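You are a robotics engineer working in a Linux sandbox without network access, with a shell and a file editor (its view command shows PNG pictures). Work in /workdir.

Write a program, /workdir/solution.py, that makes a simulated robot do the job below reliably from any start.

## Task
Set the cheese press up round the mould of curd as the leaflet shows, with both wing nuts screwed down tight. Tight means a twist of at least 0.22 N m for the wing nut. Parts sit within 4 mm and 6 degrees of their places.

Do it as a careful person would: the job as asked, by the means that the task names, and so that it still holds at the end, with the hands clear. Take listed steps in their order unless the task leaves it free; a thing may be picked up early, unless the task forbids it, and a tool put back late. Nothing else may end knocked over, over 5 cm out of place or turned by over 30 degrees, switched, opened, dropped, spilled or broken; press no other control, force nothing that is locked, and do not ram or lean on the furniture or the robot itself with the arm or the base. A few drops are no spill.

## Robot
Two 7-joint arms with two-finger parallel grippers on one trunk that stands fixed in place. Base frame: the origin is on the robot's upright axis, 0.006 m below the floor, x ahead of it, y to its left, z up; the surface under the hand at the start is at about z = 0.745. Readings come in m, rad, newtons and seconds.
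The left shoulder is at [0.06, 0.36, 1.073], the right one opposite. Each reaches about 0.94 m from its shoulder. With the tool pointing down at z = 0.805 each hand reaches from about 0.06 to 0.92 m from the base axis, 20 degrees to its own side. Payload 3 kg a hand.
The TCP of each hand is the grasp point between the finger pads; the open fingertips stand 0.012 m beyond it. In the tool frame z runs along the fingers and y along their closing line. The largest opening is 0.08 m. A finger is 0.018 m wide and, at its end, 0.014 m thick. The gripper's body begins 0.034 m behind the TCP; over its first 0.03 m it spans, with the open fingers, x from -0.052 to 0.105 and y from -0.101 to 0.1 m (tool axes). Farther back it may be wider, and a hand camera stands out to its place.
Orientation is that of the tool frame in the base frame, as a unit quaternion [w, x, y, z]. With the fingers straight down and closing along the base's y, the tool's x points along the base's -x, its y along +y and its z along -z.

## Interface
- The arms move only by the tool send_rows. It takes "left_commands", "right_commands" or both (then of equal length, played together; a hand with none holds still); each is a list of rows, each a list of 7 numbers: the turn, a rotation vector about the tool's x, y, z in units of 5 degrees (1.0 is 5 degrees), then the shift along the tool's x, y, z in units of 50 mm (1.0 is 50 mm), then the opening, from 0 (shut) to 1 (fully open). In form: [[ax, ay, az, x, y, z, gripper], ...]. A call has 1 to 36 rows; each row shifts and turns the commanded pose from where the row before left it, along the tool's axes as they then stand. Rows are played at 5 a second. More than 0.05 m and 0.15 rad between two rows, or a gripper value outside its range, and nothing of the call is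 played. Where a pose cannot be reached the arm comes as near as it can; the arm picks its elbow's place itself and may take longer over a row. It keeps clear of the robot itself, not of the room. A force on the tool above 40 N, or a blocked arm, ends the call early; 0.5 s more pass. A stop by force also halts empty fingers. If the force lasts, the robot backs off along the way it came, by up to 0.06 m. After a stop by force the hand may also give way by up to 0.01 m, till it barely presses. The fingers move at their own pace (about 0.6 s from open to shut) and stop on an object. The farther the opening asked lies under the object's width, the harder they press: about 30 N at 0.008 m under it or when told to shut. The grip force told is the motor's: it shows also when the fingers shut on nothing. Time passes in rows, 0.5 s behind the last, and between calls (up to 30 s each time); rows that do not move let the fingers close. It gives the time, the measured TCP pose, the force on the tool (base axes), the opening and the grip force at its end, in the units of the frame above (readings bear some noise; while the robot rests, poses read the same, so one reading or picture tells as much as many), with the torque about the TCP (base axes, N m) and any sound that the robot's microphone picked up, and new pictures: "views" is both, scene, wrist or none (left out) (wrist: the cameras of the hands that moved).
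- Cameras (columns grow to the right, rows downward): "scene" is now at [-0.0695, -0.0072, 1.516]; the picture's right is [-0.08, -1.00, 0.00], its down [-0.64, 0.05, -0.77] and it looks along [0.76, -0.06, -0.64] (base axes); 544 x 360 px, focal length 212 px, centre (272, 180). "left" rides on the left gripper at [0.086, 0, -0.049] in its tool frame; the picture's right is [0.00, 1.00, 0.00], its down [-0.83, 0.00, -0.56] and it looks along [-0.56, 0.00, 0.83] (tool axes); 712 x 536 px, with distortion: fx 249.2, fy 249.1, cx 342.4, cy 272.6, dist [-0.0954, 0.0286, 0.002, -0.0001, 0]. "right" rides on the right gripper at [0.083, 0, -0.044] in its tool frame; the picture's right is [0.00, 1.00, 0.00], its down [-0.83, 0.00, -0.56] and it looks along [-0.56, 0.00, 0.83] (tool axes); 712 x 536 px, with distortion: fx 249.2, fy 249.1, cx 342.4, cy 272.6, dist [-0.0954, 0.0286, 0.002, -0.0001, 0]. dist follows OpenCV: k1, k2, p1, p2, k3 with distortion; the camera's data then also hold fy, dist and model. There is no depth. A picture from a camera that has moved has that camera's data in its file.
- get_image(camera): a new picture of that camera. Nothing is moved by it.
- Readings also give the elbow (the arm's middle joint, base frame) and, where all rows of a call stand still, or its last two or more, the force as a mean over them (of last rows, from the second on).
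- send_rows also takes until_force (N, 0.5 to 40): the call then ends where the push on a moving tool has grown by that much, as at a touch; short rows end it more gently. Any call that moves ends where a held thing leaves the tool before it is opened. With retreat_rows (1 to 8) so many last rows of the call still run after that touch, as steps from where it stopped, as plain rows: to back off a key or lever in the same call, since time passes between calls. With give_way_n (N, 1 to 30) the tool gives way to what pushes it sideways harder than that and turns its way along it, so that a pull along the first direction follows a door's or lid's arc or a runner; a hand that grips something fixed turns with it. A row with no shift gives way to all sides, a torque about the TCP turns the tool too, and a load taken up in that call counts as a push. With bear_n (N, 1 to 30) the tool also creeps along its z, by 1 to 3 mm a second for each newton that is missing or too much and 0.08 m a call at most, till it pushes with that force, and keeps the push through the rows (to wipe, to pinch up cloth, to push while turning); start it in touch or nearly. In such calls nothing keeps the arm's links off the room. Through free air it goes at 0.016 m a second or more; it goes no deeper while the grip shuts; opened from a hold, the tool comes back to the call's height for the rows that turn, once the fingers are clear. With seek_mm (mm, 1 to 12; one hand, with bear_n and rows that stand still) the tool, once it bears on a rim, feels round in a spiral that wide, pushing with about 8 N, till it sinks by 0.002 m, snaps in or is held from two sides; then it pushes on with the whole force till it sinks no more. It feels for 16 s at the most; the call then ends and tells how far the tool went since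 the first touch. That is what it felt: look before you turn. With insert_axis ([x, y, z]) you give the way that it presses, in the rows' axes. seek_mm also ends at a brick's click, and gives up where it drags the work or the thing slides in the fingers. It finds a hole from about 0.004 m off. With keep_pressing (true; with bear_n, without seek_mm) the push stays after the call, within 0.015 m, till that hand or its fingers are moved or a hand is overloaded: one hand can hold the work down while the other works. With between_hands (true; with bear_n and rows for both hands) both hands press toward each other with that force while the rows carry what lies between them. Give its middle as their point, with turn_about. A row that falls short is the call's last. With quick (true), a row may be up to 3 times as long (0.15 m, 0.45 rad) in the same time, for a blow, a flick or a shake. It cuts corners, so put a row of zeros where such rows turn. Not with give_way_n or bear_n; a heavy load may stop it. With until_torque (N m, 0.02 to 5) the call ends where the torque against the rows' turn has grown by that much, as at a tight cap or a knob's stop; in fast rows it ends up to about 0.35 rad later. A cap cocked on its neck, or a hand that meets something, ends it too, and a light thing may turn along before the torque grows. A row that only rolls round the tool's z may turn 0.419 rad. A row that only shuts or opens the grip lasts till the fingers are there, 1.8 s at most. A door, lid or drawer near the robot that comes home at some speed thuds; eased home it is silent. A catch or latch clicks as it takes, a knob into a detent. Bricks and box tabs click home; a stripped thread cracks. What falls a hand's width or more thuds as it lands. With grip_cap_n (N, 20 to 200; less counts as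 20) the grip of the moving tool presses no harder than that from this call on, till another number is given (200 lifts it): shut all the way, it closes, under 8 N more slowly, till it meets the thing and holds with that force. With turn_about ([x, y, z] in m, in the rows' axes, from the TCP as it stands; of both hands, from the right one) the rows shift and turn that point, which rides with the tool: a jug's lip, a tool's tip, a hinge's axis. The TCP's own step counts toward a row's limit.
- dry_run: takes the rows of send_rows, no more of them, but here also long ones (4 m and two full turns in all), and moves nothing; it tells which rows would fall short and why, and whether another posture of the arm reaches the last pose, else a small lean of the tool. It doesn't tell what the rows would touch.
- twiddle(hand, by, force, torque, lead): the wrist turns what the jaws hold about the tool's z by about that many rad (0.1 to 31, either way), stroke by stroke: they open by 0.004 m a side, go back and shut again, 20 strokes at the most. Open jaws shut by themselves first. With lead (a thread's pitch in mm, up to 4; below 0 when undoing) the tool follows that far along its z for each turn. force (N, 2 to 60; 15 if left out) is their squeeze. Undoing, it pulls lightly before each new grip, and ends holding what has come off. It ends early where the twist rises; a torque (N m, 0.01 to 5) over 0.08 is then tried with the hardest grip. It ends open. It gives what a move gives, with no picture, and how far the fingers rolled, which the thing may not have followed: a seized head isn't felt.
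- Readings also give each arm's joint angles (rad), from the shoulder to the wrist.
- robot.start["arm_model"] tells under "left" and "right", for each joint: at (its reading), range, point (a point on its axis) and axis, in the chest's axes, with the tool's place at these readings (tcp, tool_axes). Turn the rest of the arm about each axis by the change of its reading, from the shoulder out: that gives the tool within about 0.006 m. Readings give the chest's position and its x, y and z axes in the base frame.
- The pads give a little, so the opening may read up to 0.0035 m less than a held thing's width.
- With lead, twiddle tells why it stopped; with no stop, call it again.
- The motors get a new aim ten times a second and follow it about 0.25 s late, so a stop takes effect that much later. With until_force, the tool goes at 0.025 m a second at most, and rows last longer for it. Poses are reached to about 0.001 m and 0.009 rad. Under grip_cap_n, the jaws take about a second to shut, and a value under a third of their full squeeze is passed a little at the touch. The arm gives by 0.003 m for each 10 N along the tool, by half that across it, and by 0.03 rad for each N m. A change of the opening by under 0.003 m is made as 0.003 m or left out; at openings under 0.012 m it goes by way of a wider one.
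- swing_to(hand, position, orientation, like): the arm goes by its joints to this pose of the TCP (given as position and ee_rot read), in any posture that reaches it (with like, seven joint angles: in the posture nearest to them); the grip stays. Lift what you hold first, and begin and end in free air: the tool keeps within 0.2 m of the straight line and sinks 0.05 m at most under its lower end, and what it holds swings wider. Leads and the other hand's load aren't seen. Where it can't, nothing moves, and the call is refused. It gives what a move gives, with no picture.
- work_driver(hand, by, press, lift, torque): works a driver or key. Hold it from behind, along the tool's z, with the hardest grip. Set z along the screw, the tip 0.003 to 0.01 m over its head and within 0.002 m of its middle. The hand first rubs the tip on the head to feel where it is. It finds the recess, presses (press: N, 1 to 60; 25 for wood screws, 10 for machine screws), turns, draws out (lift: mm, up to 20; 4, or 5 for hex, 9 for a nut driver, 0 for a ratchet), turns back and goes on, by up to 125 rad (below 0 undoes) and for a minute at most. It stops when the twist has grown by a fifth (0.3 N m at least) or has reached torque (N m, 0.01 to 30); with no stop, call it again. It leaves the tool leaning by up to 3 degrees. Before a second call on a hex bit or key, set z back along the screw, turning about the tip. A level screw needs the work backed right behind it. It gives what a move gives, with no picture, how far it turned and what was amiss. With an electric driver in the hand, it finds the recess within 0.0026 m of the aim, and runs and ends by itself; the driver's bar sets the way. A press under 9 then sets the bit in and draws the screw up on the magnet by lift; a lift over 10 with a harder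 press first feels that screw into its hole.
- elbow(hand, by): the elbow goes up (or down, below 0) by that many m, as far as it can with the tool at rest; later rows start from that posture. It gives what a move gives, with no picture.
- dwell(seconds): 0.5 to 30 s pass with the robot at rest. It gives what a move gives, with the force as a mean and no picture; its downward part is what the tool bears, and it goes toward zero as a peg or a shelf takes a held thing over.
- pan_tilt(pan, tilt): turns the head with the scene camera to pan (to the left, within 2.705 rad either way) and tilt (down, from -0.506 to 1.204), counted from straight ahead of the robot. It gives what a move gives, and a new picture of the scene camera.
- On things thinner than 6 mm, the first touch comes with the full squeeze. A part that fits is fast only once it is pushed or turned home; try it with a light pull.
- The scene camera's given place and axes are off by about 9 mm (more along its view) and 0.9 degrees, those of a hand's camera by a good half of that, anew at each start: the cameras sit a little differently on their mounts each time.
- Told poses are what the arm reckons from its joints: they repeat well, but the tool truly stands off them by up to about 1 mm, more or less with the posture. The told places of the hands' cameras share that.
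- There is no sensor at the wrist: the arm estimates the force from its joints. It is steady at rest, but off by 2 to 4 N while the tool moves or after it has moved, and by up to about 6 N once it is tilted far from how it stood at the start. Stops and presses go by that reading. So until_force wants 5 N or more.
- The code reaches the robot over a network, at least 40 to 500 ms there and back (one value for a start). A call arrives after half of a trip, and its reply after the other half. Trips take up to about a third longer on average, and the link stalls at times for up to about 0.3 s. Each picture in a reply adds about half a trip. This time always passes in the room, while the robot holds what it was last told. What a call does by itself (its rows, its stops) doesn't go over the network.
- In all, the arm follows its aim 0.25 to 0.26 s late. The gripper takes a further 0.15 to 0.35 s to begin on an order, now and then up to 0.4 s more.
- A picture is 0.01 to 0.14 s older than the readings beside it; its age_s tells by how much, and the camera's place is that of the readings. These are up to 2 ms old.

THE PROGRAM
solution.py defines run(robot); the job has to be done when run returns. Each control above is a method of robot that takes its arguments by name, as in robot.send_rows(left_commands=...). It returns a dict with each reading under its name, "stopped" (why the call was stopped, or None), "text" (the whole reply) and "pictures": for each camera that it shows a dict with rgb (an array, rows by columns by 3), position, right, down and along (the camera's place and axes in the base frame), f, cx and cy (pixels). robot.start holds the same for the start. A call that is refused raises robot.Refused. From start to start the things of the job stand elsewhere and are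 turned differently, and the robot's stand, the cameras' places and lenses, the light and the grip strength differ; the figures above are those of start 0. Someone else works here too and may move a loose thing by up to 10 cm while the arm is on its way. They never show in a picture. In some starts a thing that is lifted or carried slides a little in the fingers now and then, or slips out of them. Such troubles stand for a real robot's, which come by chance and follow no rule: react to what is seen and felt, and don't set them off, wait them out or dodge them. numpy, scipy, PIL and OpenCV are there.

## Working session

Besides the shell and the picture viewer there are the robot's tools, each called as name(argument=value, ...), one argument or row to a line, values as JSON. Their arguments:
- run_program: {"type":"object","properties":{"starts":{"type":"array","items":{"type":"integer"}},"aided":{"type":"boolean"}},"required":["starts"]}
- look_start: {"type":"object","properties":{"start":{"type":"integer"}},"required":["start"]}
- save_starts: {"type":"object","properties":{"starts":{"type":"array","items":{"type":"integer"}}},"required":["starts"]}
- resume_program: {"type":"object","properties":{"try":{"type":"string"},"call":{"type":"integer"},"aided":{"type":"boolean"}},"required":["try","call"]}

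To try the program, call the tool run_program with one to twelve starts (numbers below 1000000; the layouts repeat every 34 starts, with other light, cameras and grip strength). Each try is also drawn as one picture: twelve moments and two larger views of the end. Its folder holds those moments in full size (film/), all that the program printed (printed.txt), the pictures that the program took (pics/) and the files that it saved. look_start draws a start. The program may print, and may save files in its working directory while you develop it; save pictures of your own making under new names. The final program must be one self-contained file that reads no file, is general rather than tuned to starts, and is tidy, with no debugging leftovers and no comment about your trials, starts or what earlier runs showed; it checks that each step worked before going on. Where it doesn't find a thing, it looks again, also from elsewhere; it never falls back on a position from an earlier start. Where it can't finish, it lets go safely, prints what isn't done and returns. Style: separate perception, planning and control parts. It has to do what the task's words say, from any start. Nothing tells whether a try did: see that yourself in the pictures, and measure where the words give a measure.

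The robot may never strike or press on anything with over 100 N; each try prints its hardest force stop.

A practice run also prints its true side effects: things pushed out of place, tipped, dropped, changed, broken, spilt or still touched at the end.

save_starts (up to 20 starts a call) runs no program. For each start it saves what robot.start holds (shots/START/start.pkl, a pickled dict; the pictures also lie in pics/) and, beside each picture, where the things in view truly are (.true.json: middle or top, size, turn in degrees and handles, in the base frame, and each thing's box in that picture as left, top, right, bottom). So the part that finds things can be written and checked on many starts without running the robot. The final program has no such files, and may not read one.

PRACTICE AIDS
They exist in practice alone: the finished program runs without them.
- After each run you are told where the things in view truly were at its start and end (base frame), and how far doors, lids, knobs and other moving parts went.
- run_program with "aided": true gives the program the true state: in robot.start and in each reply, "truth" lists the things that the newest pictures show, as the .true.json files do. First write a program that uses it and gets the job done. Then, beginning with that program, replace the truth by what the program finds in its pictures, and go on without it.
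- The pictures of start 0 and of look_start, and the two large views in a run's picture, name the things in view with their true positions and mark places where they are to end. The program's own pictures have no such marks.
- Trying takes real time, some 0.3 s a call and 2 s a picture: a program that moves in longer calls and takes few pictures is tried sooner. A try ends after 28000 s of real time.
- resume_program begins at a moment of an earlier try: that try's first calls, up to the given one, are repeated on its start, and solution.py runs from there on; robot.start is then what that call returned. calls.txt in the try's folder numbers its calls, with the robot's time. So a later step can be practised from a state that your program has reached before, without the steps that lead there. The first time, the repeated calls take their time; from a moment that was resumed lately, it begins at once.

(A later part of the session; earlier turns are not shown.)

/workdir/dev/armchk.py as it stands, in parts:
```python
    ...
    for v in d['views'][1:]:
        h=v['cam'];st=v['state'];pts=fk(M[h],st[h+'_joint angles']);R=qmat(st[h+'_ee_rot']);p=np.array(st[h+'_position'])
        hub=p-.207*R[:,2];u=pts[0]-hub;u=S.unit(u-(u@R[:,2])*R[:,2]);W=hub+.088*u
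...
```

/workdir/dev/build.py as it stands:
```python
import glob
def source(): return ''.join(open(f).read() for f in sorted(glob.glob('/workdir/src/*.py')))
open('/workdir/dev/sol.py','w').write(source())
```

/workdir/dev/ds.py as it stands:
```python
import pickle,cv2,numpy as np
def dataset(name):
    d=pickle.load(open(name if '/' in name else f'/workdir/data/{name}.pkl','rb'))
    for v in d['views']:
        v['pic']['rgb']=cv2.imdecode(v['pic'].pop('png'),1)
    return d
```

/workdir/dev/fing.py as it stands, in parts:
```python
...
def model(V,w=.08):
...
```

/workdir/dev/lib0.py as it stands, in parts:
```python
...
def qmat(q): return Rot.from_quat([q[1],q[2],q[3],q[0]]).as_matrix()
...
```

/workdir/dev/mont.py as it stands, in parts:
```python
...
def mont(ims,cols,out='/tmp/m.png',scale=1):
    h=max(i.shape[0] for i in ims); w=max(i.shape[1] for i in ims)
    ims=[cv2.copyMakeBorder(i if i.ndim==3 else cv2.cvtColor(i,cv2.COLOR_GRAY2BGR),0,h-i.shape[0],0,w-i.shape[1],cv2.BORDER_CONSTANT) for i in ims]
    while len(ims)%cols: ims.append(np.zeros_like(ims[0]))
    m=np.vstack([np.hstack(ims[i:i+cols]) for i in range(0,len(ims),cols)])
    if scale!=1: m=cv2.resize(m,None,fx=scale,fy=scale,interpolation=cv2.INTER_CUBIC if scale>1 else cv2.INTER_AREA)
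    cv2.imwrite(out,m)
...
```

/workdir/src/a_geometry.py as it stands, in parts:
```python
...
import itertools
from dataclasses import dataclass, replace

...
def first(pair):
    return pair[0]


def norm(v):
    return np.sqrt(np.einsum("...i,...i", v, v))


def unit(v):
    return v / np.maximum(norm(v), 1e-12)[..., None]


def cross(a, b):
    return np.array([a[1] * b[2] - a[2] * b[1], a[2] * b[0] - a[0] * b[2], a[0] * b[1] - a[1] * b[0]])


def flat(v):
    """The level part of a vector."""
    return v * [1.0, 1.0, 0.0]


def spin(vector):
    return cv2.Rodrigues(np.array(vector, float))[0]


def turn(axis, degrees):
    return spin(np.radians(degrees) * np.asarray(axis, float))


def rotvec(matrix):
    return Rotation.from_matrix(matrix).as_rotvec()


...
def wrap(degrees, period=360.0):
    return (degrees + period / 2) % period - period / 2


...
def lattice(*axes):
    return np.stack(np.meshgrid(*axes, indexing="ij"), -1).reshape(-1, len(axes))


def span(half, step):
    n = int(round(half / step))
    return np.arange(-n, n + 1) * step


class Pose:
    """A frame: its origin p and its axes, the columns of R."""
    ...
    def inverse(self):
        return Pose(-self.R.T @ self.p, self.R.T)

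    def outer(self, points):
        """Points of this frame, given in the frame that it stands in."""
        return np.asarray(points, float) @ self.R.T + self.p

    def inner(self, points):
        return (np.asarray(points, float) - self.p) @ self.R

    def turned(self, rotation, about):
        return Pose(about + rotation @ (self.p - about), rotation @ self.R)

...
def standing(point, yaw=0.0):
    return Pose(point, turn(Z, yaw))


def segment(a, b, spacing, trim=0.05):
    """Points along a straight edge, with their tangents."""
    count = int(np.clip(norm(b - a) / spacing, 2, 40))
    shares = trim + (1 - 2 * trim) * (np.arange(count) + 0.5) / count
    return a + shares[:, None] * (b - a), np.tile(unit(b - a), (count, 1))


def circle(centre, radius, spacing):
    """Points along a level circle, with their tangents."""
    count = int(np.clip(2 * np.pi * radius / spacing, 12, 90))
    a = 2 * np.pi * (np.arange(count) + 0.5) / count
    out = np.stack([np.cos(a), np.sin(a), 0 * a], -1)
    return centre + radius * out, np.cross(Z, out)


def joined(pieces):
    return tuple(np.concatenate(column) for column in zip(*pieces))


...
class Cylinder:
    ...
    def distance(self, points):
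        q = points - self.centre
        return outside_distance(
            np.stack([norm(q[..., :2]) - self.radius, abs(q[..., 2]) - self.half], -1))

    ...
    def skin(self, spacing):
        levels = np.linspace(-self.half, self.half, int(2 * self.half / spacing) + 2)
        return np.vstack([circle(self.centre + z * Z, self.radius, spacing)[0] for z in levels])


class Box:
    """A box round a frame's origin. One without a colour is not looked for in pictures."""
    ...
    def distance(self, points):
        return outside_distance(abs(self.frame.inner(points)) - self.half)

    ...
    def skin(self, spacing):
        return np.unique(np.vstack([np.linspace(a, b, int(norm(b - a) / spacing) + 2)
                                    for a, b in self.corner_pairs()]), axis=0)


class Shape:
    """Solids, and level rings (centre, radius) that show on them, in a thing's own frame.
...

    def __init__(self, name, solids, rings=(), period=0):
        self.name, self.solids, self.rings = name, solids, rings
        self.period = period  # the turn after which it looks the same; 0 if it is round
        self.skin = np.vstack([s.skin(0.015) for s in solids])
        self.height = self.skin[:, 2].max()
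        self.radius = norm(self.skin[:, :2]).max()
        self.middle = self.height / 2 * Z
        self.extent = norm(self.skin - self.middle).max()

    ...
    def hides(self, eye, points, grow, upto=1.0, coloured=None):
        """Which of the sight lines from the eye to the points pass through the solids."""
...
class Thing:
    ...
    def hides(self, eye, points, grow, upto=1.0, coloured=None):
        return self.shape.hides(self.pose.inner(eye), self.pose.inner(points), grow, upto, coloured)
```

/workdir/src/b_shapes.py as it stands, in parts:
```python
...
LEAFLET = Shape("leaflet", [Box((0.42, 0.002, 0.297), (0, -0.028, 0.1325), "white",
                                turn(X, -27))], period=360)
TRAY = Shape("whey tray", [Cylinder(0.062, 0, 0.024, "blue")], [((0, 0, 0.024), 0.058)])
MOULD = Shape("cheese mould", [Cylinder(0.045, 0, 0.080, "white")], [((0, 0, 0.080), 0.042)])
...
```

View /tmp/m.png

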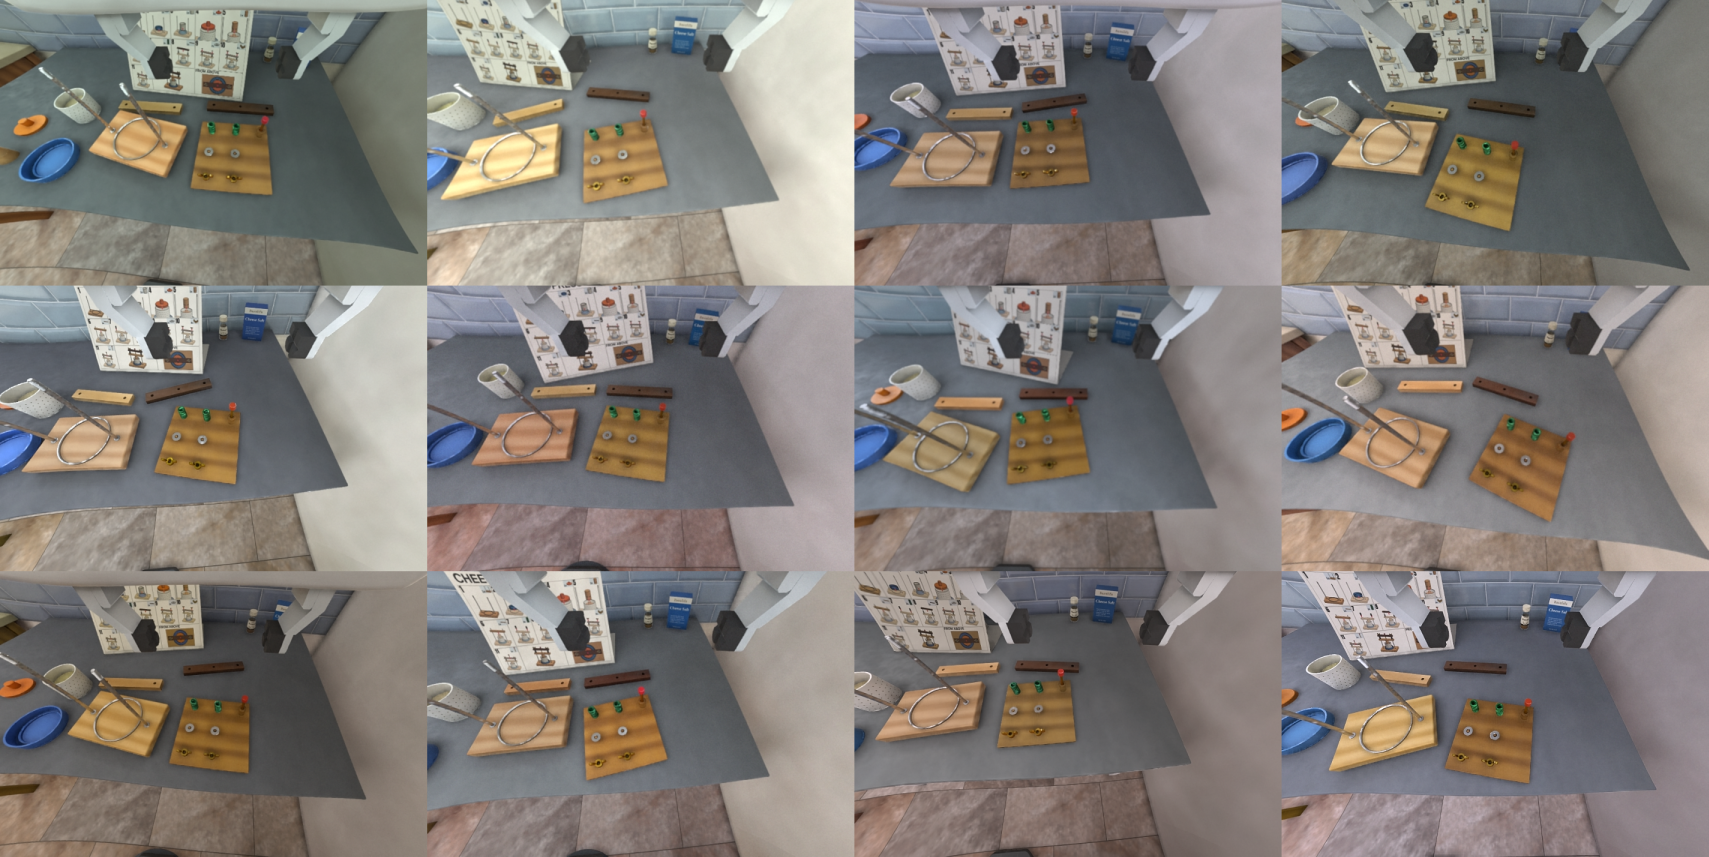

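```bash
cd /workdir && cat > src/c_vision.py <<'E'
# =====================================================================================
# Perception
# =====================================================================================

# Mean and spread of brightness, red over green and green over blue: all as logarithms, and
# against the white body of the gripper, which every picture of a hand's camera shows.
COLOURS = {
    "wood": ((-0.25, 0.20, 0.32), (0.50, 0.12, 0.17)),
    "oak": ((-0.58, 0.26, 0.50), (0.45, 0.12, 0.20)),
    "walnut": ((-1.10, 0.27, 0.21), (0.35, 0.14, 0.13)),
    "white": ((-0.03, 0.02, 0.08), (0.28, 0.06, 0.10)),
    "blue": ((-0.45, -0.34, -0.40), (0.60, 0.16, 0.16)),
    "orange": ((-0.36, 0.52, 0.58), (0.50, 0.17, 0.40)),
    "green": ((-1.00, -0.60, 0.42), (0.70, 0.35, 0.22)),
    "steel": ((-0.25, 0.01, 0.02), (0.55, 0.09, 0.14)),
    "brass": ((-0.90, 0.23, 0.95), (0.70, 0.16, 0.24)),
    "red": ((-0.80, 0.92, 0.12), (0.45, 0.32, 0.25)),
}


def sample(image, pixels):
    """The image's values at any array of pixel places."""
    places = pixels.reshape(-1, 2).astype(np.float32)
    padded = np.pad(places, ((0, 1024 - len(places) % 1024), (0, 0))).reshape(-1, 1024, 2)
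    values = cv2.remap(image, padded, None, cv2.INTER_LINEAR, borderMode=cv2.BORDER_REPLICATE)
    tail = image.shape[2:]
    return values.reshape(-1, *tail)[:len(places)].reshape(*pixels.shape[:-1], *tail)


def blurred(image, sigma):
    return cv2.GaussianBlur(image, (0, 0), sigma)


def hand_shape(gap):
    """What a hand hides from its own camera."""
    solids = [Box((0.044, 0.21, 0.08), (0, 0, -0.073))]
    for side in (-1, 1):
        solids += [Box((0.018, 0.0145, 0.019), (0, side * (gap / 2 + 0.0072), 0.003)),
                   Box((0.021, 0.020, 0.036), (0, side * (gap / 2 + 0.017), -0.021))]
    return Shape("hand", solids)


@dataclass
class Mount:
    """How a hand's camera truly sits, in the frame that the robot tells for it."""

    error: Pose


class View:
    """A picture of a hand's camera, with the pose and the opening of that hand."""

    def __init__(self, picture, mount, tool, gap):
        self.picture, self.mount, self.hand = picture, mount, Thing(hand_shape(gap), tool)
        axes = np.array([picture["right"], picture["down"], picture["along"]]).T
        self.told = Pose(picture["position"], spin(rotvec(axes)))
        self.focal = np.array([picture["f"], picture.get("fy", picture["f"])])
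        self.centre = np.array([picture["cx"], picture["cy"]])
        self.lens = np.array(picture.get("dist", np.zeros(5)))
        self.size = np.array(picture["rgb"].shape[1::-1])

    @property
    def eye(self):
        return self.told @ self.mount.error

    @cached_property
    def light(self):
        """The picture, roughly in proportion to the light that made it."""
        return blurred((self.picture["rgb"].astype(np.float32) / 255) ** 2, 0.7)

    @cached_property
    def tints(self):
        logs = np.log(blurred(self.picture["rgb"].astype(np.float32), 0.8) + 10)
        body = self.project(self.hand.pose.outer(lattice([0.02], span(0.02, 0.002), [-0.056])))
        body = np.minimum(body, self.size - 4)
        mixing = np.array([[1 / 3, 1, 0], [1 / 3, -1, 1], [1 / 3, 0, -1]], np.float32)
        return (logs - np.median(sample(logs, body), axis=0)) @ mixing

    @cached_property
    def grain(self):
        """For each pixel, the doubled direction across an edge there; near zero if there is none."""
        logs = blurred(np.log(self.light + 0.01), 0.8)
        gx, gy = (cv2.Sobel(logs, -1, *order, scale=1 / 8) for order in ((1, 0), (0, 1)))
        xx, xy, yy = ((a * b).sum(-1) for a, b in ((gx, gx), (gx, gy), (gy, gy)))
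        return blurred(np.dstack([xx - yy, 2 * xy]) / (xx + yy + 0.01)[..., None], 0.8)

    def project(self, points):
        """Pixel places; points behind the camera go far outside the picture."""
        q = self.eye.inner(points)
        x, y = (np.clip(q[..., i] / np.maximum(q[..., 2], 1e-6), -3, 3) for i in (0, 1))
        k1, k2, p1, p2, k3 = self.lens
        r = x * x + y * y
        stretch = 1 + r * (k1 + r * (k2 + r * k3)) + 2 * (p1 * y + p2 * x)
        return np.stack([x * stretch + p2 * r, y * stretch + p1 * r], -1) * self.focal + self.centre

    def rays(self, pixels):
        """Directions in the camera's own axes."""
        plain = ((pixels - self.centre) / self.focal)[:, None]
        plain = cv2.undistortPointsIter(plain, np.eye(3), self.lens, None, None, (3, 40, 1e-9))[:, 0]
        return unit(np.c_[plain, np.ones(len(plain))])

    def shows(self, points, things=()):
        """Which of the points are in the picture, and hidden neither by the hand nor by things."""
        eye = self.eye.p
        shown = (abs(self.project(points) - self.size / 2) < self.size / 2 - 6).all(-1)
        sight = unit(points - eye)
        for thing in (self.hand, *things):
            to = thing.middle - eye
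            near = shown & (to @ to - (sight @ to) ** 2 < thing.shape.extent ** 2)
            if near.any():
                shown[near] = ~(thing.hides(eye, points[near], 0.0008, 0.98, coloured=False)
                                | thing.hides(eye, points[near], -0.0005, 0.98, coloured=True))
        return shown

    def across(self, points, tangents):
        """The pixel places of edge points, and the directions across the edges there."""
        pixels = self.project(points)
        return pixels, unit(self.project(points + 1e-4 * tangents) - pixels)[:, ::-1] * [1, -1]

    def outline(self, thing, others=(), pixels=4):
        """Points and tangents of the thing's edges that should show."""
        eye = thing.pose.inner(self.eye.p)
        points, tangents = thing.shape.outline(eye, pixels * norm(eye) / self.focal[0])
        points, tangents = thing.pose.outer(points), tangents @ thing.pose.R.T
        shown = self.shows(points, others)
        return points[shown], tangents[shown]

    def nearest_edges(self, points, tangents, reach):
        """For each edge point: the edge in the picture within reach, its normal, its clarity."""
        pixels, normals = self.across(points, tangents)
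        steps = span(reach + 1, 0.5)
        light = sample(self.light, pixels[:, None] + steps[:, None] * normals[:, None])
        slope = norm((light[:, 2:] - light[:, :-2]) / (light.mean(1, keepdims=True) + 0.01))
        before, here, after, steps = slope[:, :-2], slope[:, 1:-1], slope[:, 2:], steps[2:-2]
        peaks = here * (here >= before) * (here > after)
        best = np.sqrt(peaks).__mul__(1 - 0.5 * (steps / reach) ** 2).argmax(1)
        at = np.arange(len(best)), best
        offset = 0.25 * (after - before)[at] / np.maximum((2 * here - before - after)[at], 1e-6)
        found = pixels + (steps[best] + offset.clip(-0.5, 0.5))[:, None] * normals
        return found, normals, np.clip((peaks[at] - 0.04) / 0.16, 0, 1)

    def likeness(self, points, colour):
        """From 0 to 1: how like that colour the points look."""
        mean, spread = COLOURS[colour]
        return np.exp(-0.5 * norm((sample(self.tints, self.project(points)) - mean) / spread) ** 2)


# Edges of a finger, in mm: along the tool's x, outwards from the pad's face, along the tool's z.
FINGER_EDGES = np.array([
    [(8.68, 0.99, 12.0), (8.69, 9.37, 12.0)], [(8.69, 9.37, 12.0), (8.66, 14.19, 11.96)],
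    [(8.66, 14.19, 11.96), (8.72, 14.27, -1.62)], [(8.69, 9.37, 12.0), (8.71, 9.46, -5.99)],
    [(8.7, 7.52, -4.13), (-8.69, 7.69, -4.0)], [(-8.68, 7.01, -3.47), (-8.69, 0.51, -3.29)],
    [(8.72, 14.27, -1.62), (10.43, 26.6, -22.73)], [(-8.69, 7.69, -4.0), (-10.32, 17.14, -19.88)],
]) / 1000


def matched_rays(views):
    """For each pair of views, the rays to features of the room that both show."""
    features = []
    for view in views:
        grey = cv2.cvtColor(view.picture["rgb"], cv2.COLOR_RGB2GRAY)
        above_fingers = int(view.project(view.hand.pose.outer((0, 0, 0.024)))[1])
        keys, marks = cv2.SIFT_create(contrastThreshold=0.015).detectAndCompute(
            grey[:above_fingers], None)
        if len(keys) > 10:
            features.append((view, view.rays(np.array([key.pt for key in keys]) - 0.25),
                             np.sqrt(marks / marks.sum(1, keepdims=True))))
    for (a, rays_a, marks_a), (b, rays_b, marks_b) in itertools.combinations(features, 2):
        pairs = np.array([(best.queryIdx, best.trainIdx)
                          for best, second in cv2.BFMatcher().knnMatch(marks_a, marks_b, k=2)
                          if best.distance < 0.8 * second.distance])
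        if len(pairs) > 5 and norm(a.told.p - b.told.p) > 0.03:
            yield a, b, rays_a[pairs[:, 0]], rays_b[pairs[:, 1]]


def calibrate(views):
    """Find how a camera sits, from views with the hand wide open. Returns how well it fits.

    Rays to the same feature have to meet, and the fingers have to show where they are.
    """
    mount, matches = views[0].mount, list(matched_rays(views))
    mean = np.mean([view.picture["rgb"] for view in views], axis=0)
    still = View({**views[0].picture, "rgb": mean}, mount, Pose(), 0.08)
    places = [view.hand.pose.inverse() @ view.told for view in views]
    still.told = Pose(np.mean([place.p for place in places], axis=0),
                      Rotation.from_matrix([place.R for place in places]).mean().as_matrix())
    points, tangents = joined([segment(*((edge + [0, 0.04, 0]) * [1, side, 1]), 0.0015, 0.15)
                               for edge in FINGER_EDGES for side in (-1, 1)])

    def ray_gaps(error):
        mount.error, gaps = Pose(error[:3], spin(error[3:])), [np.zeros(1)]
        for a, b, rays_a, rays_b in matches:
            rays_a, rays_b, line = rays_a @ a.eye.R.T, rays_b @ b.eye.R.T, b.eye.p - a.eye.p
            plane_a, plane_b = np.cross(line, rays_a), np.cross(line, rays_b)
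            gaps.append((plane_a * rays_b).sum(1) / np.hypot(norm(plane_a), norm(plane_b)))
        return np.concatenate(gaps) * still.focal[0]

    def solve(error, limit, reach=None):
        good = abs(ray_gaps(error)) < limit
        found, normals, clarity = still.nearest_edges(points, tangents, reach or 1)

        def misfit(trial):
            gaps = ray_gaps(trial)[good]
            edges = ((still.project(points) - found) * normals).sum(1) * clarity * bool(reach)
            return np.r_[gaps, 0.5 * edges, trial / 0.05]

        return least_squares(misfit, error, loss="cauchy", f_scale=limit / 4, x_scale=0.01).x

    error = solve(solve(np.zeros(6), 12), 4)
    mount.error = Pose(R=spin(error[3:]))
    shifts = lattice(span(0.012, 0.0008), span(0.012, 0.0008), span(0.024, 0.0012))
    error[:3] = shifts[edge_votes(still, points, tangents, -shifts @ still.told.R.T).argmax()]
    for reach in (4, 2, 1.5):
        error = solve(error, 2, reach)
    mount.error = Pose(error[:3], spin(error[3:]))
    return edge_votes(still, points, tangents, np.zeros((1, 3)))[0] / len(points)


def edge_votes(view, points, tangents, shifts):
    """For each shift, about how many of the edge points then lie on edges of their direction."""
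    nx, ny = view.across(points, tangents)[1].T
    doubled = np.stack([nx * nx - ny * ny, 2 * nx * ny], -1)
    batches = np.array_split(shifts, len(shifts) // 2000 + 1)
    return np.concatenate([(sample(view.grain, view.project(points + batch[:, None])) * doubled)
                           .sum((1, 2)) for batch in batches])


def search(guesses, views, shifts, others=()):
    """Of the guessed things, each shifted in all the given ways, the one whose edges fit best."""
    results = []
    for guess in guesses:
        outlines = [view.outline(guess, others, 6) for view in views]
        votes = sum(edge_votes(view, *outline, shifts) for view, outline in zip(views, outlines))
        votes /= sum(len(points) for points, _ in outlines) + 10
        results.append((votes.max(), guess.at(guess.pose + shifts[votes.argmax()])))
    return max(results, key=first)[1]


# How far a fit may shift a thing (m) and turn it (degrees), along and about three axes.
ON_ITS_SUPPORT = (0.01, 0.01, 0, 0, 0, 10)
UPRIGHT = (0.01, 0.01, 0.005, 0, 0, 10)


def fit(thing, views, freedom, others=(), axes=np.eye(3), pivot=None, reaches=(4, 3, 2, 1.5, 1.5)):
    """The thing, moved so that its edges lie on those in the views."""
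    scale = np.r_[freedom[:3], np.radians(freedom[3:])]
    pivot = thing.middle if pivot is None else pivot
    change, moved = np.zeros(6), thing
    for reach in reaches:
        rows = []
        for view in views:
            points, tangents = view.outline(moved, others, 3)
            found, normals, clarity = view.nearest_edges(points, tangents, reach)
            pixels = view.project(points)
            nudges = [*axes.T, *(np.cross(axis, points - pivot) for axis in axes.T)]
            effects = [((view.project(points + 1e-5 * nudge) - pixels) * normals).sum(1) / 1e-5
                       for nudge in nudges]
            rows.append((np.transpose(effects) * scale, ((found - pixels) * normals).sum(1), clarity))
        effects, gaps, clarity = joined(rows)
        step = np.zeros(6)
        for tolerance in reach * np.array([1, 0.5, 0.35, 0.35]):
            weighted = effects.T * clarity / (1 + ((gaps - effects @ step) / tolerance) ** 2)
            step = np.linalg.solve(weighted @ effects + np.eye(6), weighted @ gaps - change)
        change += step
        shift, twist = (change * scale).reshape(2, 3) @ axes.T
        moved = thing.at(thing.pose.turned(spin(twist), pivot) + shift)
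    return moved


def evidence(thing, views, others=()):
    """From 0 to 1: how well edges and colour bear out that the thing is there."""
    votes, edges, likes = 0.0, 4, [np.zeros(1)]
    for view in views:
        points, tangents = view.outline(thing, others)
        votes += edge_votes(view, points, tangents, np.zeros((1, 3)))[0]
        edges += len(points)
        core = thing.pose.outer(thing.shape.core)
        likes.append(view.likeness(core[view.shows(core, others)], thing.shape.mark.colour))
    return max(votes / edges, 0) * min(np.concatenate(likes).mean() / 0.35, 1)


def standing_only(shape):
    return [np.eye(3)]


class Scene:
    """What is known of the table and the things on it."""

    CELL = 0.004
    XS, YS = np.arange(0.40, 1.16, CELL), span(0.72, CELL)

    def __init__(self, table):
        self.table, self.things = table, []
        self.bounds = self.free_spot = None

    def all(self, shape):
        return [thing for thing in self.things if thing.shape is shape]

    def others(self, thing):
        return [other for other in self.things if other is not thing]

    def on_table(self, thing):
        return (np.clip(thing.pose.p, *self.bounds) == thing.pose.p)[:2].all()

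    def table_spots(self):
        return lattice(self.XS[::10], self.YS[::10], [self.table])

    def spots_like(self, model, views, others, count):
        """Poses at which colour suggests a thing like the model, which stands at the origin."""
        mark = model.pose.outer(model.shape.mark.skin(0.01))
        points = lattice(self.XS, self.YS, [mark[:, 2].mean()])
        total, seen = np.zeros(len(points)), np.zeros(len(points))
        for view in views:
            shown = view.shows(points, others)
            total[shown] += np.minimum(view.likeness(points[shown], model.shape.mark.colour), 0.6)
            seen += shown
        like = (total / (seen + 0.5)).reshape(len(self.XS), -1).astype(np.float32)
        half, found = int(norm(mark[:, :2]).max() / self.CELL) + 6, []
        period = model.shape.period if model.pose.tilt % 180 < 1 else 360
        for yaw in np.arange(0, period or 1, min(30, 180 / half)):
            corners = (mark @ turn(Z, yaw).T)[:, 1::-1] / self.CELL + half
            inside = np.zeros((2 * half + 1, 2 * half + 1), np.float32)
            cv2.fillConvexPoly(inside, cv2.convexHull(np.round(corners).astype(np.int32)), 1)
            around = cv2.dilate(inside, np.ones((7, 7))) - inside
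            score = cv2.filter2D(like, -1, inside / inside.sum() - 0.7 * around / around.sum())
            peaks = np.flatnonzero((score == cv2.dilate(score, np.ones((7, 7)))) & (score > 0.03))
            found += [(score.flat[i], flat(points[i]), yaw) for i in peaks]
        chosen = []
        for _, point, yaw in sorted(found, key=first, reverse=True):
            if len(chosen) < count and all(norm(point - pose.p) > 0.02 for pose in chosen):
                chosen.append(standing(point, yaw))
        return [pose @ model.pose for pose in chosen]

    def sightings(self, model, views, others, count=5, freedom=ON_ITS_SUPPORT):
        """(Evidence, thing) for the places where a thing like the model seems to be."""
        found = []
        for pose in self.spots_like(model, views, others, count):
            guess = model.at(pose)
            thing = self.settle(guess, best_views(guess, views, others), others, 0.012, freedom)
            found.append((evidence(thing, best_views(thing, views, others), others), thing))
        return sorted(found, key=first, reverse=True)

    @staticmethod
    def settle(guess, views, others, slack, freedom=ON_ITS_SUPPORT):
        """The best fit of a thing within slack of a guess."""
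        turns = [0] if not guess.shape.period and guess.pose.tilt % 180 < 1 else (
            span(6, 2) if guess.shape.extent > 0.1 else range(0, guess.shape.period or 360, 12))
        guesses = [guess.at(guess.pose.turned(turn(Z, by), guess.middle)) for by in turns]
        step = max(0.0015, slack / 6)
        shifts = lattice(span(slack, step), span(slack, step), span(3 * freedom[2], 0.005))
        return fit(search(guesses, views, shifts, others), views, freedom, others)


def best_views(thing, views, others, count=4):
    """The views that show the most of a thing from nearest."""
    def worth(view):
        core = thing.pose.outer(thing.shape.core)
        return view.shows(core, others).mean() / norm(view.eye.p - thing.middle)

    return sorted(views, key=worth)[-count:]


E
python - <<'E'
p='/workdir/src/a_geometry.py'; s=open(p).read()
s=s.replace('''    def __init__(self, name, solids, rings=(), period=0):
        self.name, self.solids, self.rings = name, solids, rings
''','''    def __init__(self, name, solids, rings=(), period=0, mark=None):
        self.name, self.solids, self.rings = name, solids, rings
        self.mark = mark or solids[0]  # the solid whose colour gives the thing away
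        self.core = self.mark.skin(0.01)
        self.core += 0.2 * (self.core.mean(0) - self.core)
''')
open(p,'w').write(s)
p='/workdir/src/b_shapes.py'; s=open(p).read()
s=s.replace('''turn(X, -27))], period=360)''','''turn(X, -27))],
                period=360, mark=Box((0.42, 0.02, 0.01), (0, -0.085, 0.005), "white"))''')
open(p,'w').write(s)
p='/workdir/src/c_vision.py'; s=open(p).read()
s=s.replace("np.sqrt(peaks).__mul__(1 - 0.5 * (steps / reach) ** 2).argmax(1)","(np.sqrt(peaks) * (1 - 0.5 * (steps / reach) ** 2)).argmax(1)")
open(p,'w').write(s)
E
cat > dev/pv.py <<'E'
import build, sol as S, numpy as np, pickle, time, sys, cv2
from ds import dataset; from cam import qmat; from mont import mont
np.set_printoptions(precision=2,suppress=True,linewidth=200)
SH={s.name:s for s in vars(S).values() if isinstance(s,S.Shape)}; SH['cheese press base']=S.BASE
def things(T): return [S.Thing(SH[t['name']],S.standing([*t['centre'][:2],t['foot_top_z'][0]],t['yaw'])) for t in T if t['name'] in SH]
def load(s,cal=True):
    d=dataset(f'a{s}'); M={h:S.Mount(S.Pose()) for h in ('left','right')}; V=[]
    for v in d['views'][1:]:
        h=v['cam'];st=v['state']; x=S.View(v['pic'],M[h],S.Pose(st[h+'_position'],qmat(st[h+'_ee_rot'])),.08); x.tag=v['tag'];x.h=h;V.append(x)
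    if cal:
        E=pickle.load(open('cal.pkl','rb'))
        for h in M: M[h].error=S.Pose(*E[s,h])
    return V,M,things(d['truth'])
def draw(v,T,others=(),zoom=2,crop=None,col=(0,0,255)):
    im=v.picture['rgb'][:,:,::-1].astype(np.uint8);o=np.zeros(2,int)
    if crop:
        c=v.project(T[0].middle if len(crop)==2 else crop[2]); o=np.clip(c-np.array(crop[:2])/2,0,v.size-crop[:2]).astype(int); im=im[o[1]:o[1]+crop[1],o[0]:o[0]+crop[0]]
    im=cv2.resize(im,None,fx=zoom,fy=zoom,interpolation=cv2.INTER_CUBIC)
    for t in T:
        for q in v.project(v.outline(t,[x for x in others if x is not t])[0]): cv2.circle(im,tuple(np.round((q-o+.5)*zoom-.5).astype(int)),1,getattr(t,'col',col),-1)
    return im[::-1,::-1].copy()
if __name__=='__main__':
    O=pickle.load(open('mounts.pkl','rb'));E={}
    for s in range(12):
        V,M,T=load(s,False)
        for h in M:
            t0=time.time();q=S.calibrate([v for v in V if v.h==h and v.tag=='survey']);e=M[h].error;o=O[s,h];E[s,h]=(e.p,e.R)
            print(s,h[0],'%.2f'%q,(e.p-o[3:])*1000,np.degrees(S.rotvec(e.R)-o[:3]),'%.1fs'%(time.time()-t0),end=' | ' if h=='left' else '\n')
    pickle.dump(E,open('cal.pkl','wb'))
E
cd dev && python pv.py
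```

```text
Traceback (most recent call last):
  File "/workdir/dev/pv.py", line 1, in <module>
    import build, sol as S, numpy as np, pickle, time, sys, cv2
  File "/workdir/dev/sol.py", line 381, in <module>
    class View:
  File "/workdir/dev/sol.py", line 397, in View
    @cached_property
     ^^^^^^^^^^^^^^^
NameError: name 'cached_property' is not defined
```

```bash
cd /workdir && sed -i 's/^from dataclasses import dataclass, replace$/&\nfrom functools import cached_property/' src/a_geometry.py && cd dev && python pv.py
```

```text
0 l 0.79 [-0.   -0.03 -0.05] [0.07 0.01 0.01] 0.6s | 0 r 0.80 [ 0.02 -0.01  0.01] [-0.04  0.03  0.04] 0.6s
1 l 0.71 [ 0.25 -0.12  0.04] [-0.05 -0.08  0.07] 0.5s | 1 r 0.74 [0.18 0.06 0.01] [ 0.01 -0.08  0.09] 0.5s
2 l 0.77 [ 0.05 -0.1   0.05] [-0.08  0.    0.05] 0.5s | 2 r 0.74 [ 0.01 -0.23  0.  ] [-0.17  0.02 -0.05] 0.5s
3 l 0.83 [0.04 0.03 0.05] [-0.01 -0.01 -0.05] 0.5s | 3 r 0.76 [ 0.2   0.22 -0.1 ] [ 0.08 -0.01  0.04] 0.5s
4 l 0.67 [ 0.64  0.24 -0.07] [ 0.09 -0.23  0.21] 0.6s | 4 r 0.76 [-0.08 -0.04  0.06] [-0.04  0.05  0.01] 0.5s
5 l 0.77 [ 0.27 -0.03  0.02] [ 0.05 -0.11  0.07] 0.5s | 5 r 0.70 [-0.07 -0.14  0.06] [-0.11  0.06 -0.02] 0.5s
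6 l 0.75 [0.25 0.01 0.02] [ 0.01 -0.06  0.07] 0.5s | 6 r 0.76 [ 0.21 -0.13  0.09] [-0.   -0.09  0.04] 0.5s
7 l 0.72 [-0.17  0.17 -0.07] [ 0.06  0.04 -0.02] 0.5s | 7 r 0.71 [ 0.05  0.17 -0.05] [0.1  0.04 0.01] 0.5s
8 l 0.65 [ 0.05 -0.06 -0.01] [0.   0.02 0.04] 0.5s | 8 r 0.74 [ 0.03 -0.18  0.19] [-0.06 -0.04 -0.02] 0.5s
9 l 0.67 [-0.07 -0.08  0.08] [-0.01  0.06 -0.01] 0.5s | 9 r 0.69 [0.34 0.   0.03] [-0.01 -0.14  0.08] 0.6s
10 l 0.81 [ 0.02 -0.01  0.06] [-0.01  0.05  0.  ] 0.5s | 10 r 0.84 [-0.1  -0.11  0.04] [-0.01  0.01 -0.01] 0.5s
11 l 0.78 [-0.16  0.13 -0.13] [0.05 0.06 0.  ] 0.5s | 11 r 0.76 [ 0.3  -0.13  0.2 ] [-0.03 -0.06  0.09] 0.5s
```

```bash
cd /workdir && python - <<'E'
p='/workdir/src/c_vision.py'; s=open(p).read()
s=s.replace('''def standing_only(shape):
    return [np.eye(3)]
''','''# What there is to find, how many of it, and how far above the table it stands; large things first.
INVENTORY = [(BASE, 1, 0), (LEAFLET, 1, 0), (BOARD, 1, 0), (TRAY, 1, 0), (MOULD, 1, 0),
             (PRESSURE_BAR, 1, 0), (TOP_BAR, 1, 0), (FOLLOWER, 1, 0), (PUSHER, 1, 0),
             (PIN, 1, BOARD_TOP), (SPRING, 2, BOARD_TOP), (WASHER, 2, PEDESTAL_TOP),
             (NUT, 2, BOARD_TOP)]
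CONVINCING = 0.25
''')
s=s.replace('''    def spots_like(self''','''    def take_stock(self, views):
        """Find the table's height and all the things. Returns the names of those not found."""
        self.things, missing = [], []
        for shape, count, level in INVENTORY:
            model = Thing(shape, Pose((self.table + level) * Z))
            found = self.sightings(model, views, self.things, count + 3,
                                   UPRIGHT if shape is BASE else ON_ITS_SUPPORT)
            self.log.append((shape, found))
            for _ in range(count):
                if not found or found[0][0] < CONVINCING:
                    missing.append(shape.name)
                    break
                thing = found[0][1]
                self.things.append(thing)
                found = [other for other in found if thing.distance(other[1].middle) > 0.005]
                if shape is BASE:
                    self.table = thing.pose.p[2]
        return missing

    def spots_like(self''')
open(p,'w').write(s)
E
cat > dev/t2.py <<'E'
from pv import *
for s in map(int,sys.argv[1:]):
    V,M,T=load(s); sc=S.Scene(.74); sc.log=[]; t0=time.time(); SV=[v for v in V if v.tag=='survey']; miss=sc.take_stock(SV)
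    print(s,'%.0fs'%(time.time()-t0),miss,'dT %.1f'%(1000*(sc.table-min(t.pose.p[2] for t in T))),end=' ')
    for sh,f in sc.log:
        o=[];bad=0
        for q,t in f:
            c=min((x for x in T if x.shape is sh),key=lambda x:S.norm(x.pose.p-t.pose.p));e=S.norm((c.pose.p-t.pose.p)[:2])*1000
            if t in sc.things: o.append('%.2f/%.1f'%(q,e)+('/%.0f°'%S.wrap(t.pose.yaw-c.pose.yaw,sh.period) if sh.period else ''))
            elif e>10: bad=max(bad,q)
            elif sh.name in miss: o.append('LOW%.2f'%q)
        print(sh.name.split()[-1][:3],*o,'(%.2f)'%bad,end=' ')
    print(flush=True)
if len(sys.argv)==2: mont([draw(v,sc.things,sc.things,1.3) for v in SV[1::2]],2)
E
cd dev && python t2.py 5
```

```text
5 8s ['cheese mould'] dT -3.6 bas 0.86/1.1/0° (0.18) lea 0.79/4.6/1° (0.35) boa 0.80/1.1/0° (0.31) tra 0.86/0.6 (0.15) mou (0.14) bar 0.77/2.7/1° (0.31) bar 0.75/1.1/0° (0.23) dis 0.73/0.5 (0.14) blo 0.67/0.9 (0.18) pin 0.46/1.8 (0.14) spr 0.64/1.4 0.55/1.4 (0.04) was 0.77/1.8 0.68/1.2 (0.18) nut 0.36/1.3/1° 0.28/0.6/-0° (0.06) 
```

View /tmp/m.png

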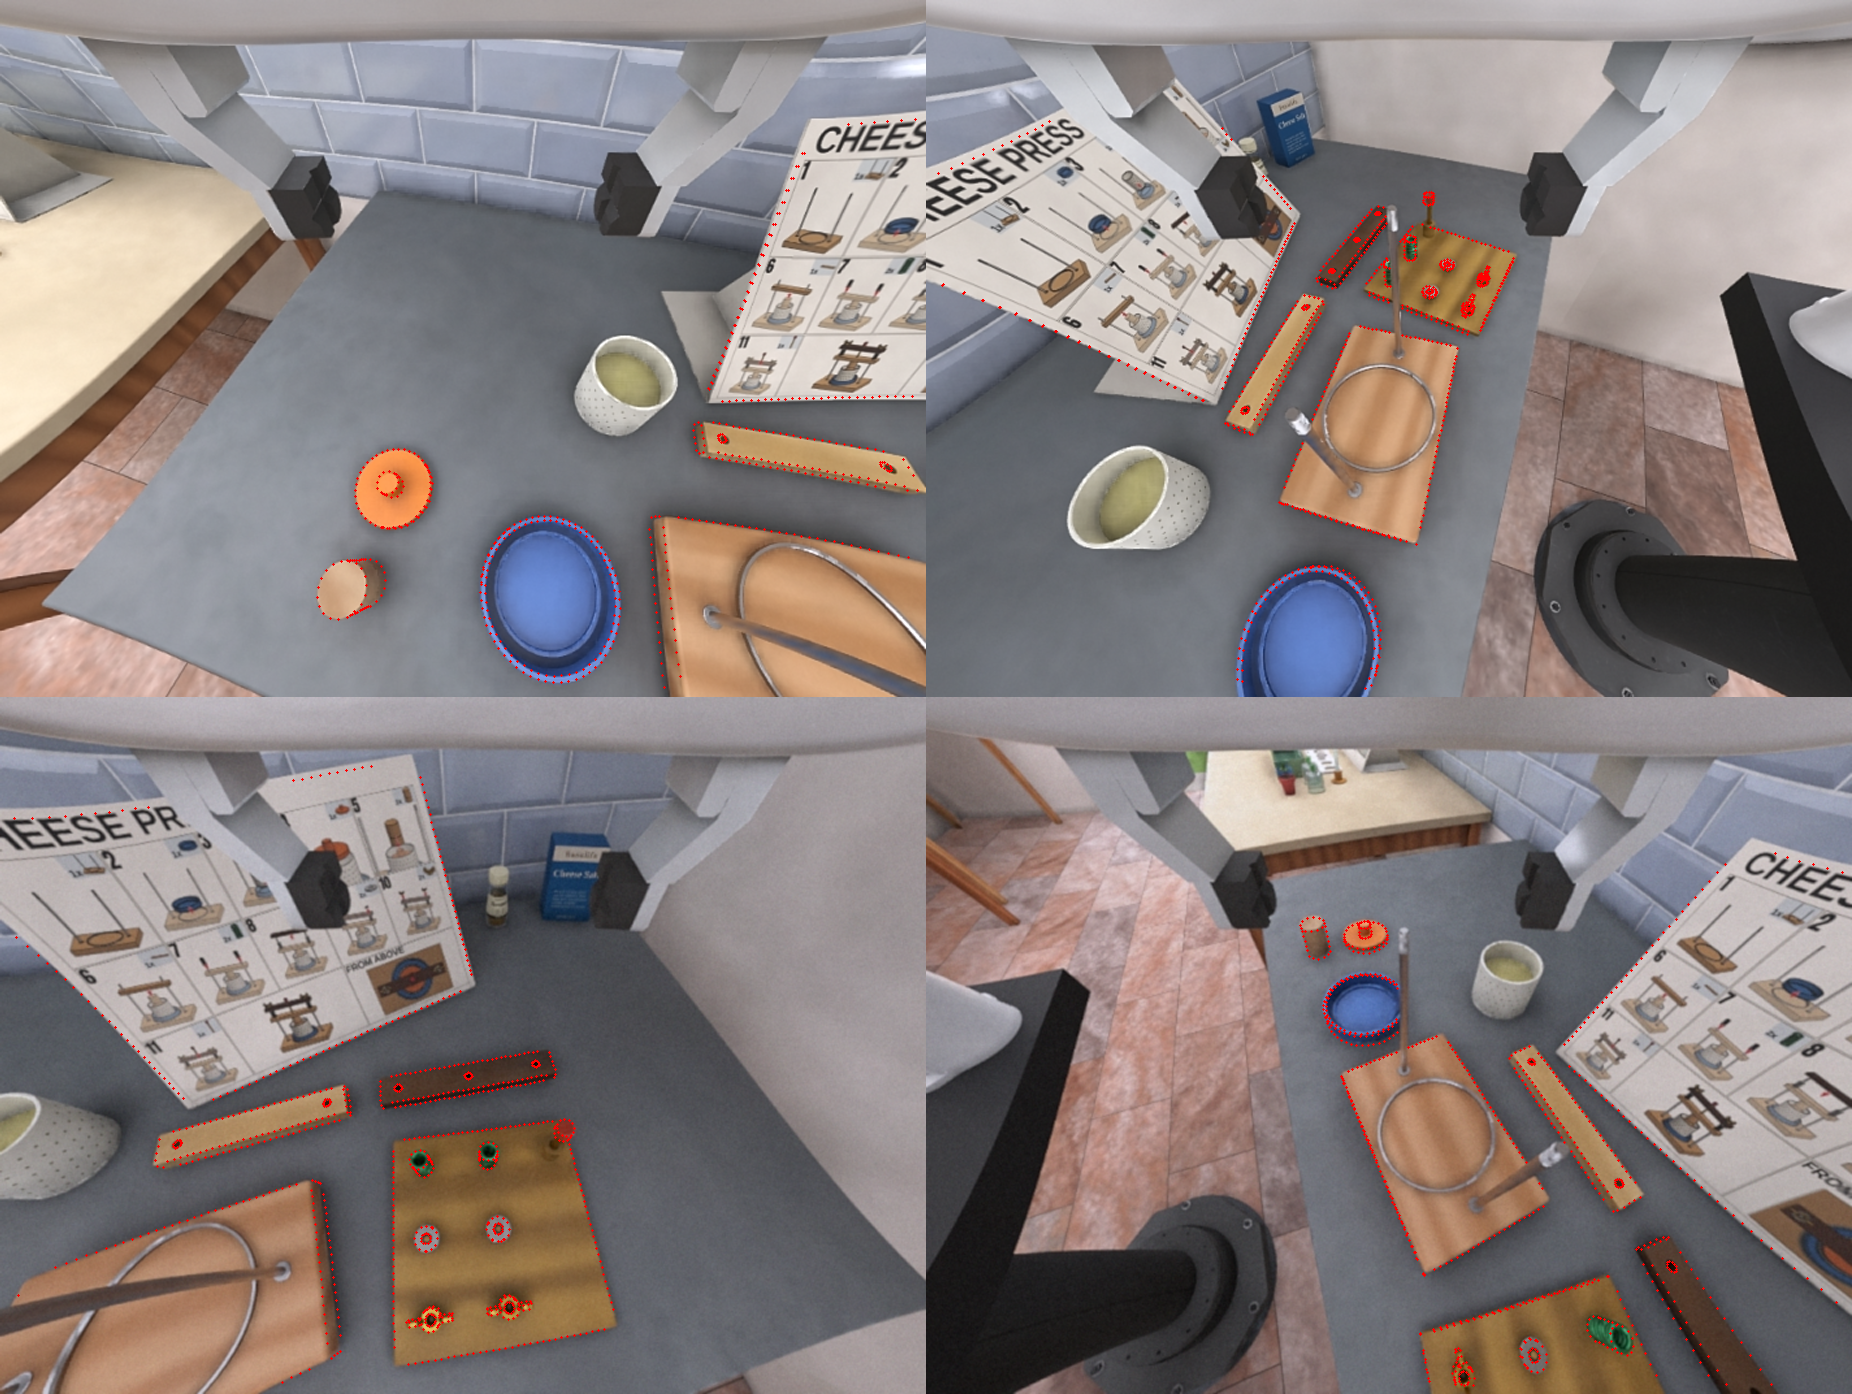

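```bash
cd /workdir/dev && cat > t3.py <<'E'
from pv import *
import collections
R=collections.defaultdict(list)
for s in range(11):
    V,M,T=load(s)
    for t in T:
        for nm,vs in (('survey',S.best_views(t,[v for v in V if v.tag=='survey'],[])),('all',S.best_views(t,V,[],6))):
            o=[x for x in T if x is not t and x.shape is not S.BOARD]
            f=S.fit(t,vs,S.UPRIGHT,o); R[t.shape.name,nm].append((f.pose.p-t.pose.p)*1000)
for k,v in R.items(): print(k[0].ljust(15) if k[1]=='survey' else '',np.mean(v,0),np.std(v,0),end='\n' if k[1]=='all' else ' ')
print(np.array(R['press base','survey'])[:,2]);print(np.array(R['whey tray','survey'])[:,2]);print(np.array(R['fittings board','survey'])[:,2])
E
python t3.py
```

```text
press base      [ 0.2   0.03 -4.57] [0.43 0.67 0.57]  [-0.11  0.35 -4.89] [0.47 0.74 0.56]
whey tray       [ 0.17  0.07 -3.4 ] [0.4  0.41 0.46]  [ 0.2   0.17 -3.04] [0.35 0.35 0.45]
cheese mould    [ 0.48 -0.41 -2.82] [0.53 0.82 0.83]  [ 0.37 -0.24 -2.42] [0.41 0.65 0.49]
follower disc   [ 0.65  0.26 -3.75] [0.65 0.61 0.81]  [ 0.53  0.15 -3.46] [0.48 0.44 0.48]
pusher block    [ 0.23 -0.04 -2.57] [0.64 0.38 0.89]  [ 0.25  0.   -2.62] [0.42 0.4  0.37]
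pressure bar    [ 0.07  0.21 -2.53] [0.52 0.82 0.67]  [-0.09  0.26 -2.35] [0.69 0.69 0.7 ]
gauge pin       [ 0.6  -0.32 -3.64] [0.67 0.65 0.81]  [ 0.51 -0.13 -2.89] [0.63 0.49 1.03]
press spring    [ 0.36  0.32 -3.05] [1.05 0.77 1.76]  [ 0.36  0.05 -2.05] [0.87 0.58 1.02]
top bar         [ 0.3  -0.11 -2.48] [0.57 0.73 0.74]  [ 0.1  -0.05 -2.1 ] [0.55 0.65 0.58]
steel washer    [ 0.12 -0.02 -2.85] [0.58 0.61 0.74]  [ 0.02  0.04 -1.69] [0.51 0.57 0.7 ]
wing nut        [ 0.28 -0.11 -4.36] [0.62 0.39 0.74]  [ 0.36 -0.01 -3.33] [0.46 0.35 0.61]
fittings board  [ 0.59 -0.36 -4.31] [0.71 0.69 0.82]  [ 0.65 -0.04 -3.61] [0.57 0.59 0.66]
leaflet         [ 1.44 -0.31  0.02] [1.67 1.15 1.77]  [ 1.7  -0.22 -0.36] [1.3  1.03 1.26]
[-4.61 -4.99 -4.39 -5.11 -3.98 -3.59 -3.82 -4.39 -5.48 -5.05 -4.87]
[-4.1  -3.36 -3.51 -3.16 -3.54 -3.   -2.56 -4.07 -3.93 -3.   -3.22]
[-4.5  -4.03 -5.07 -3.87 -4.52 -4.69 -2.75 -3.06 -5.77 -4.52 -4.65]
```

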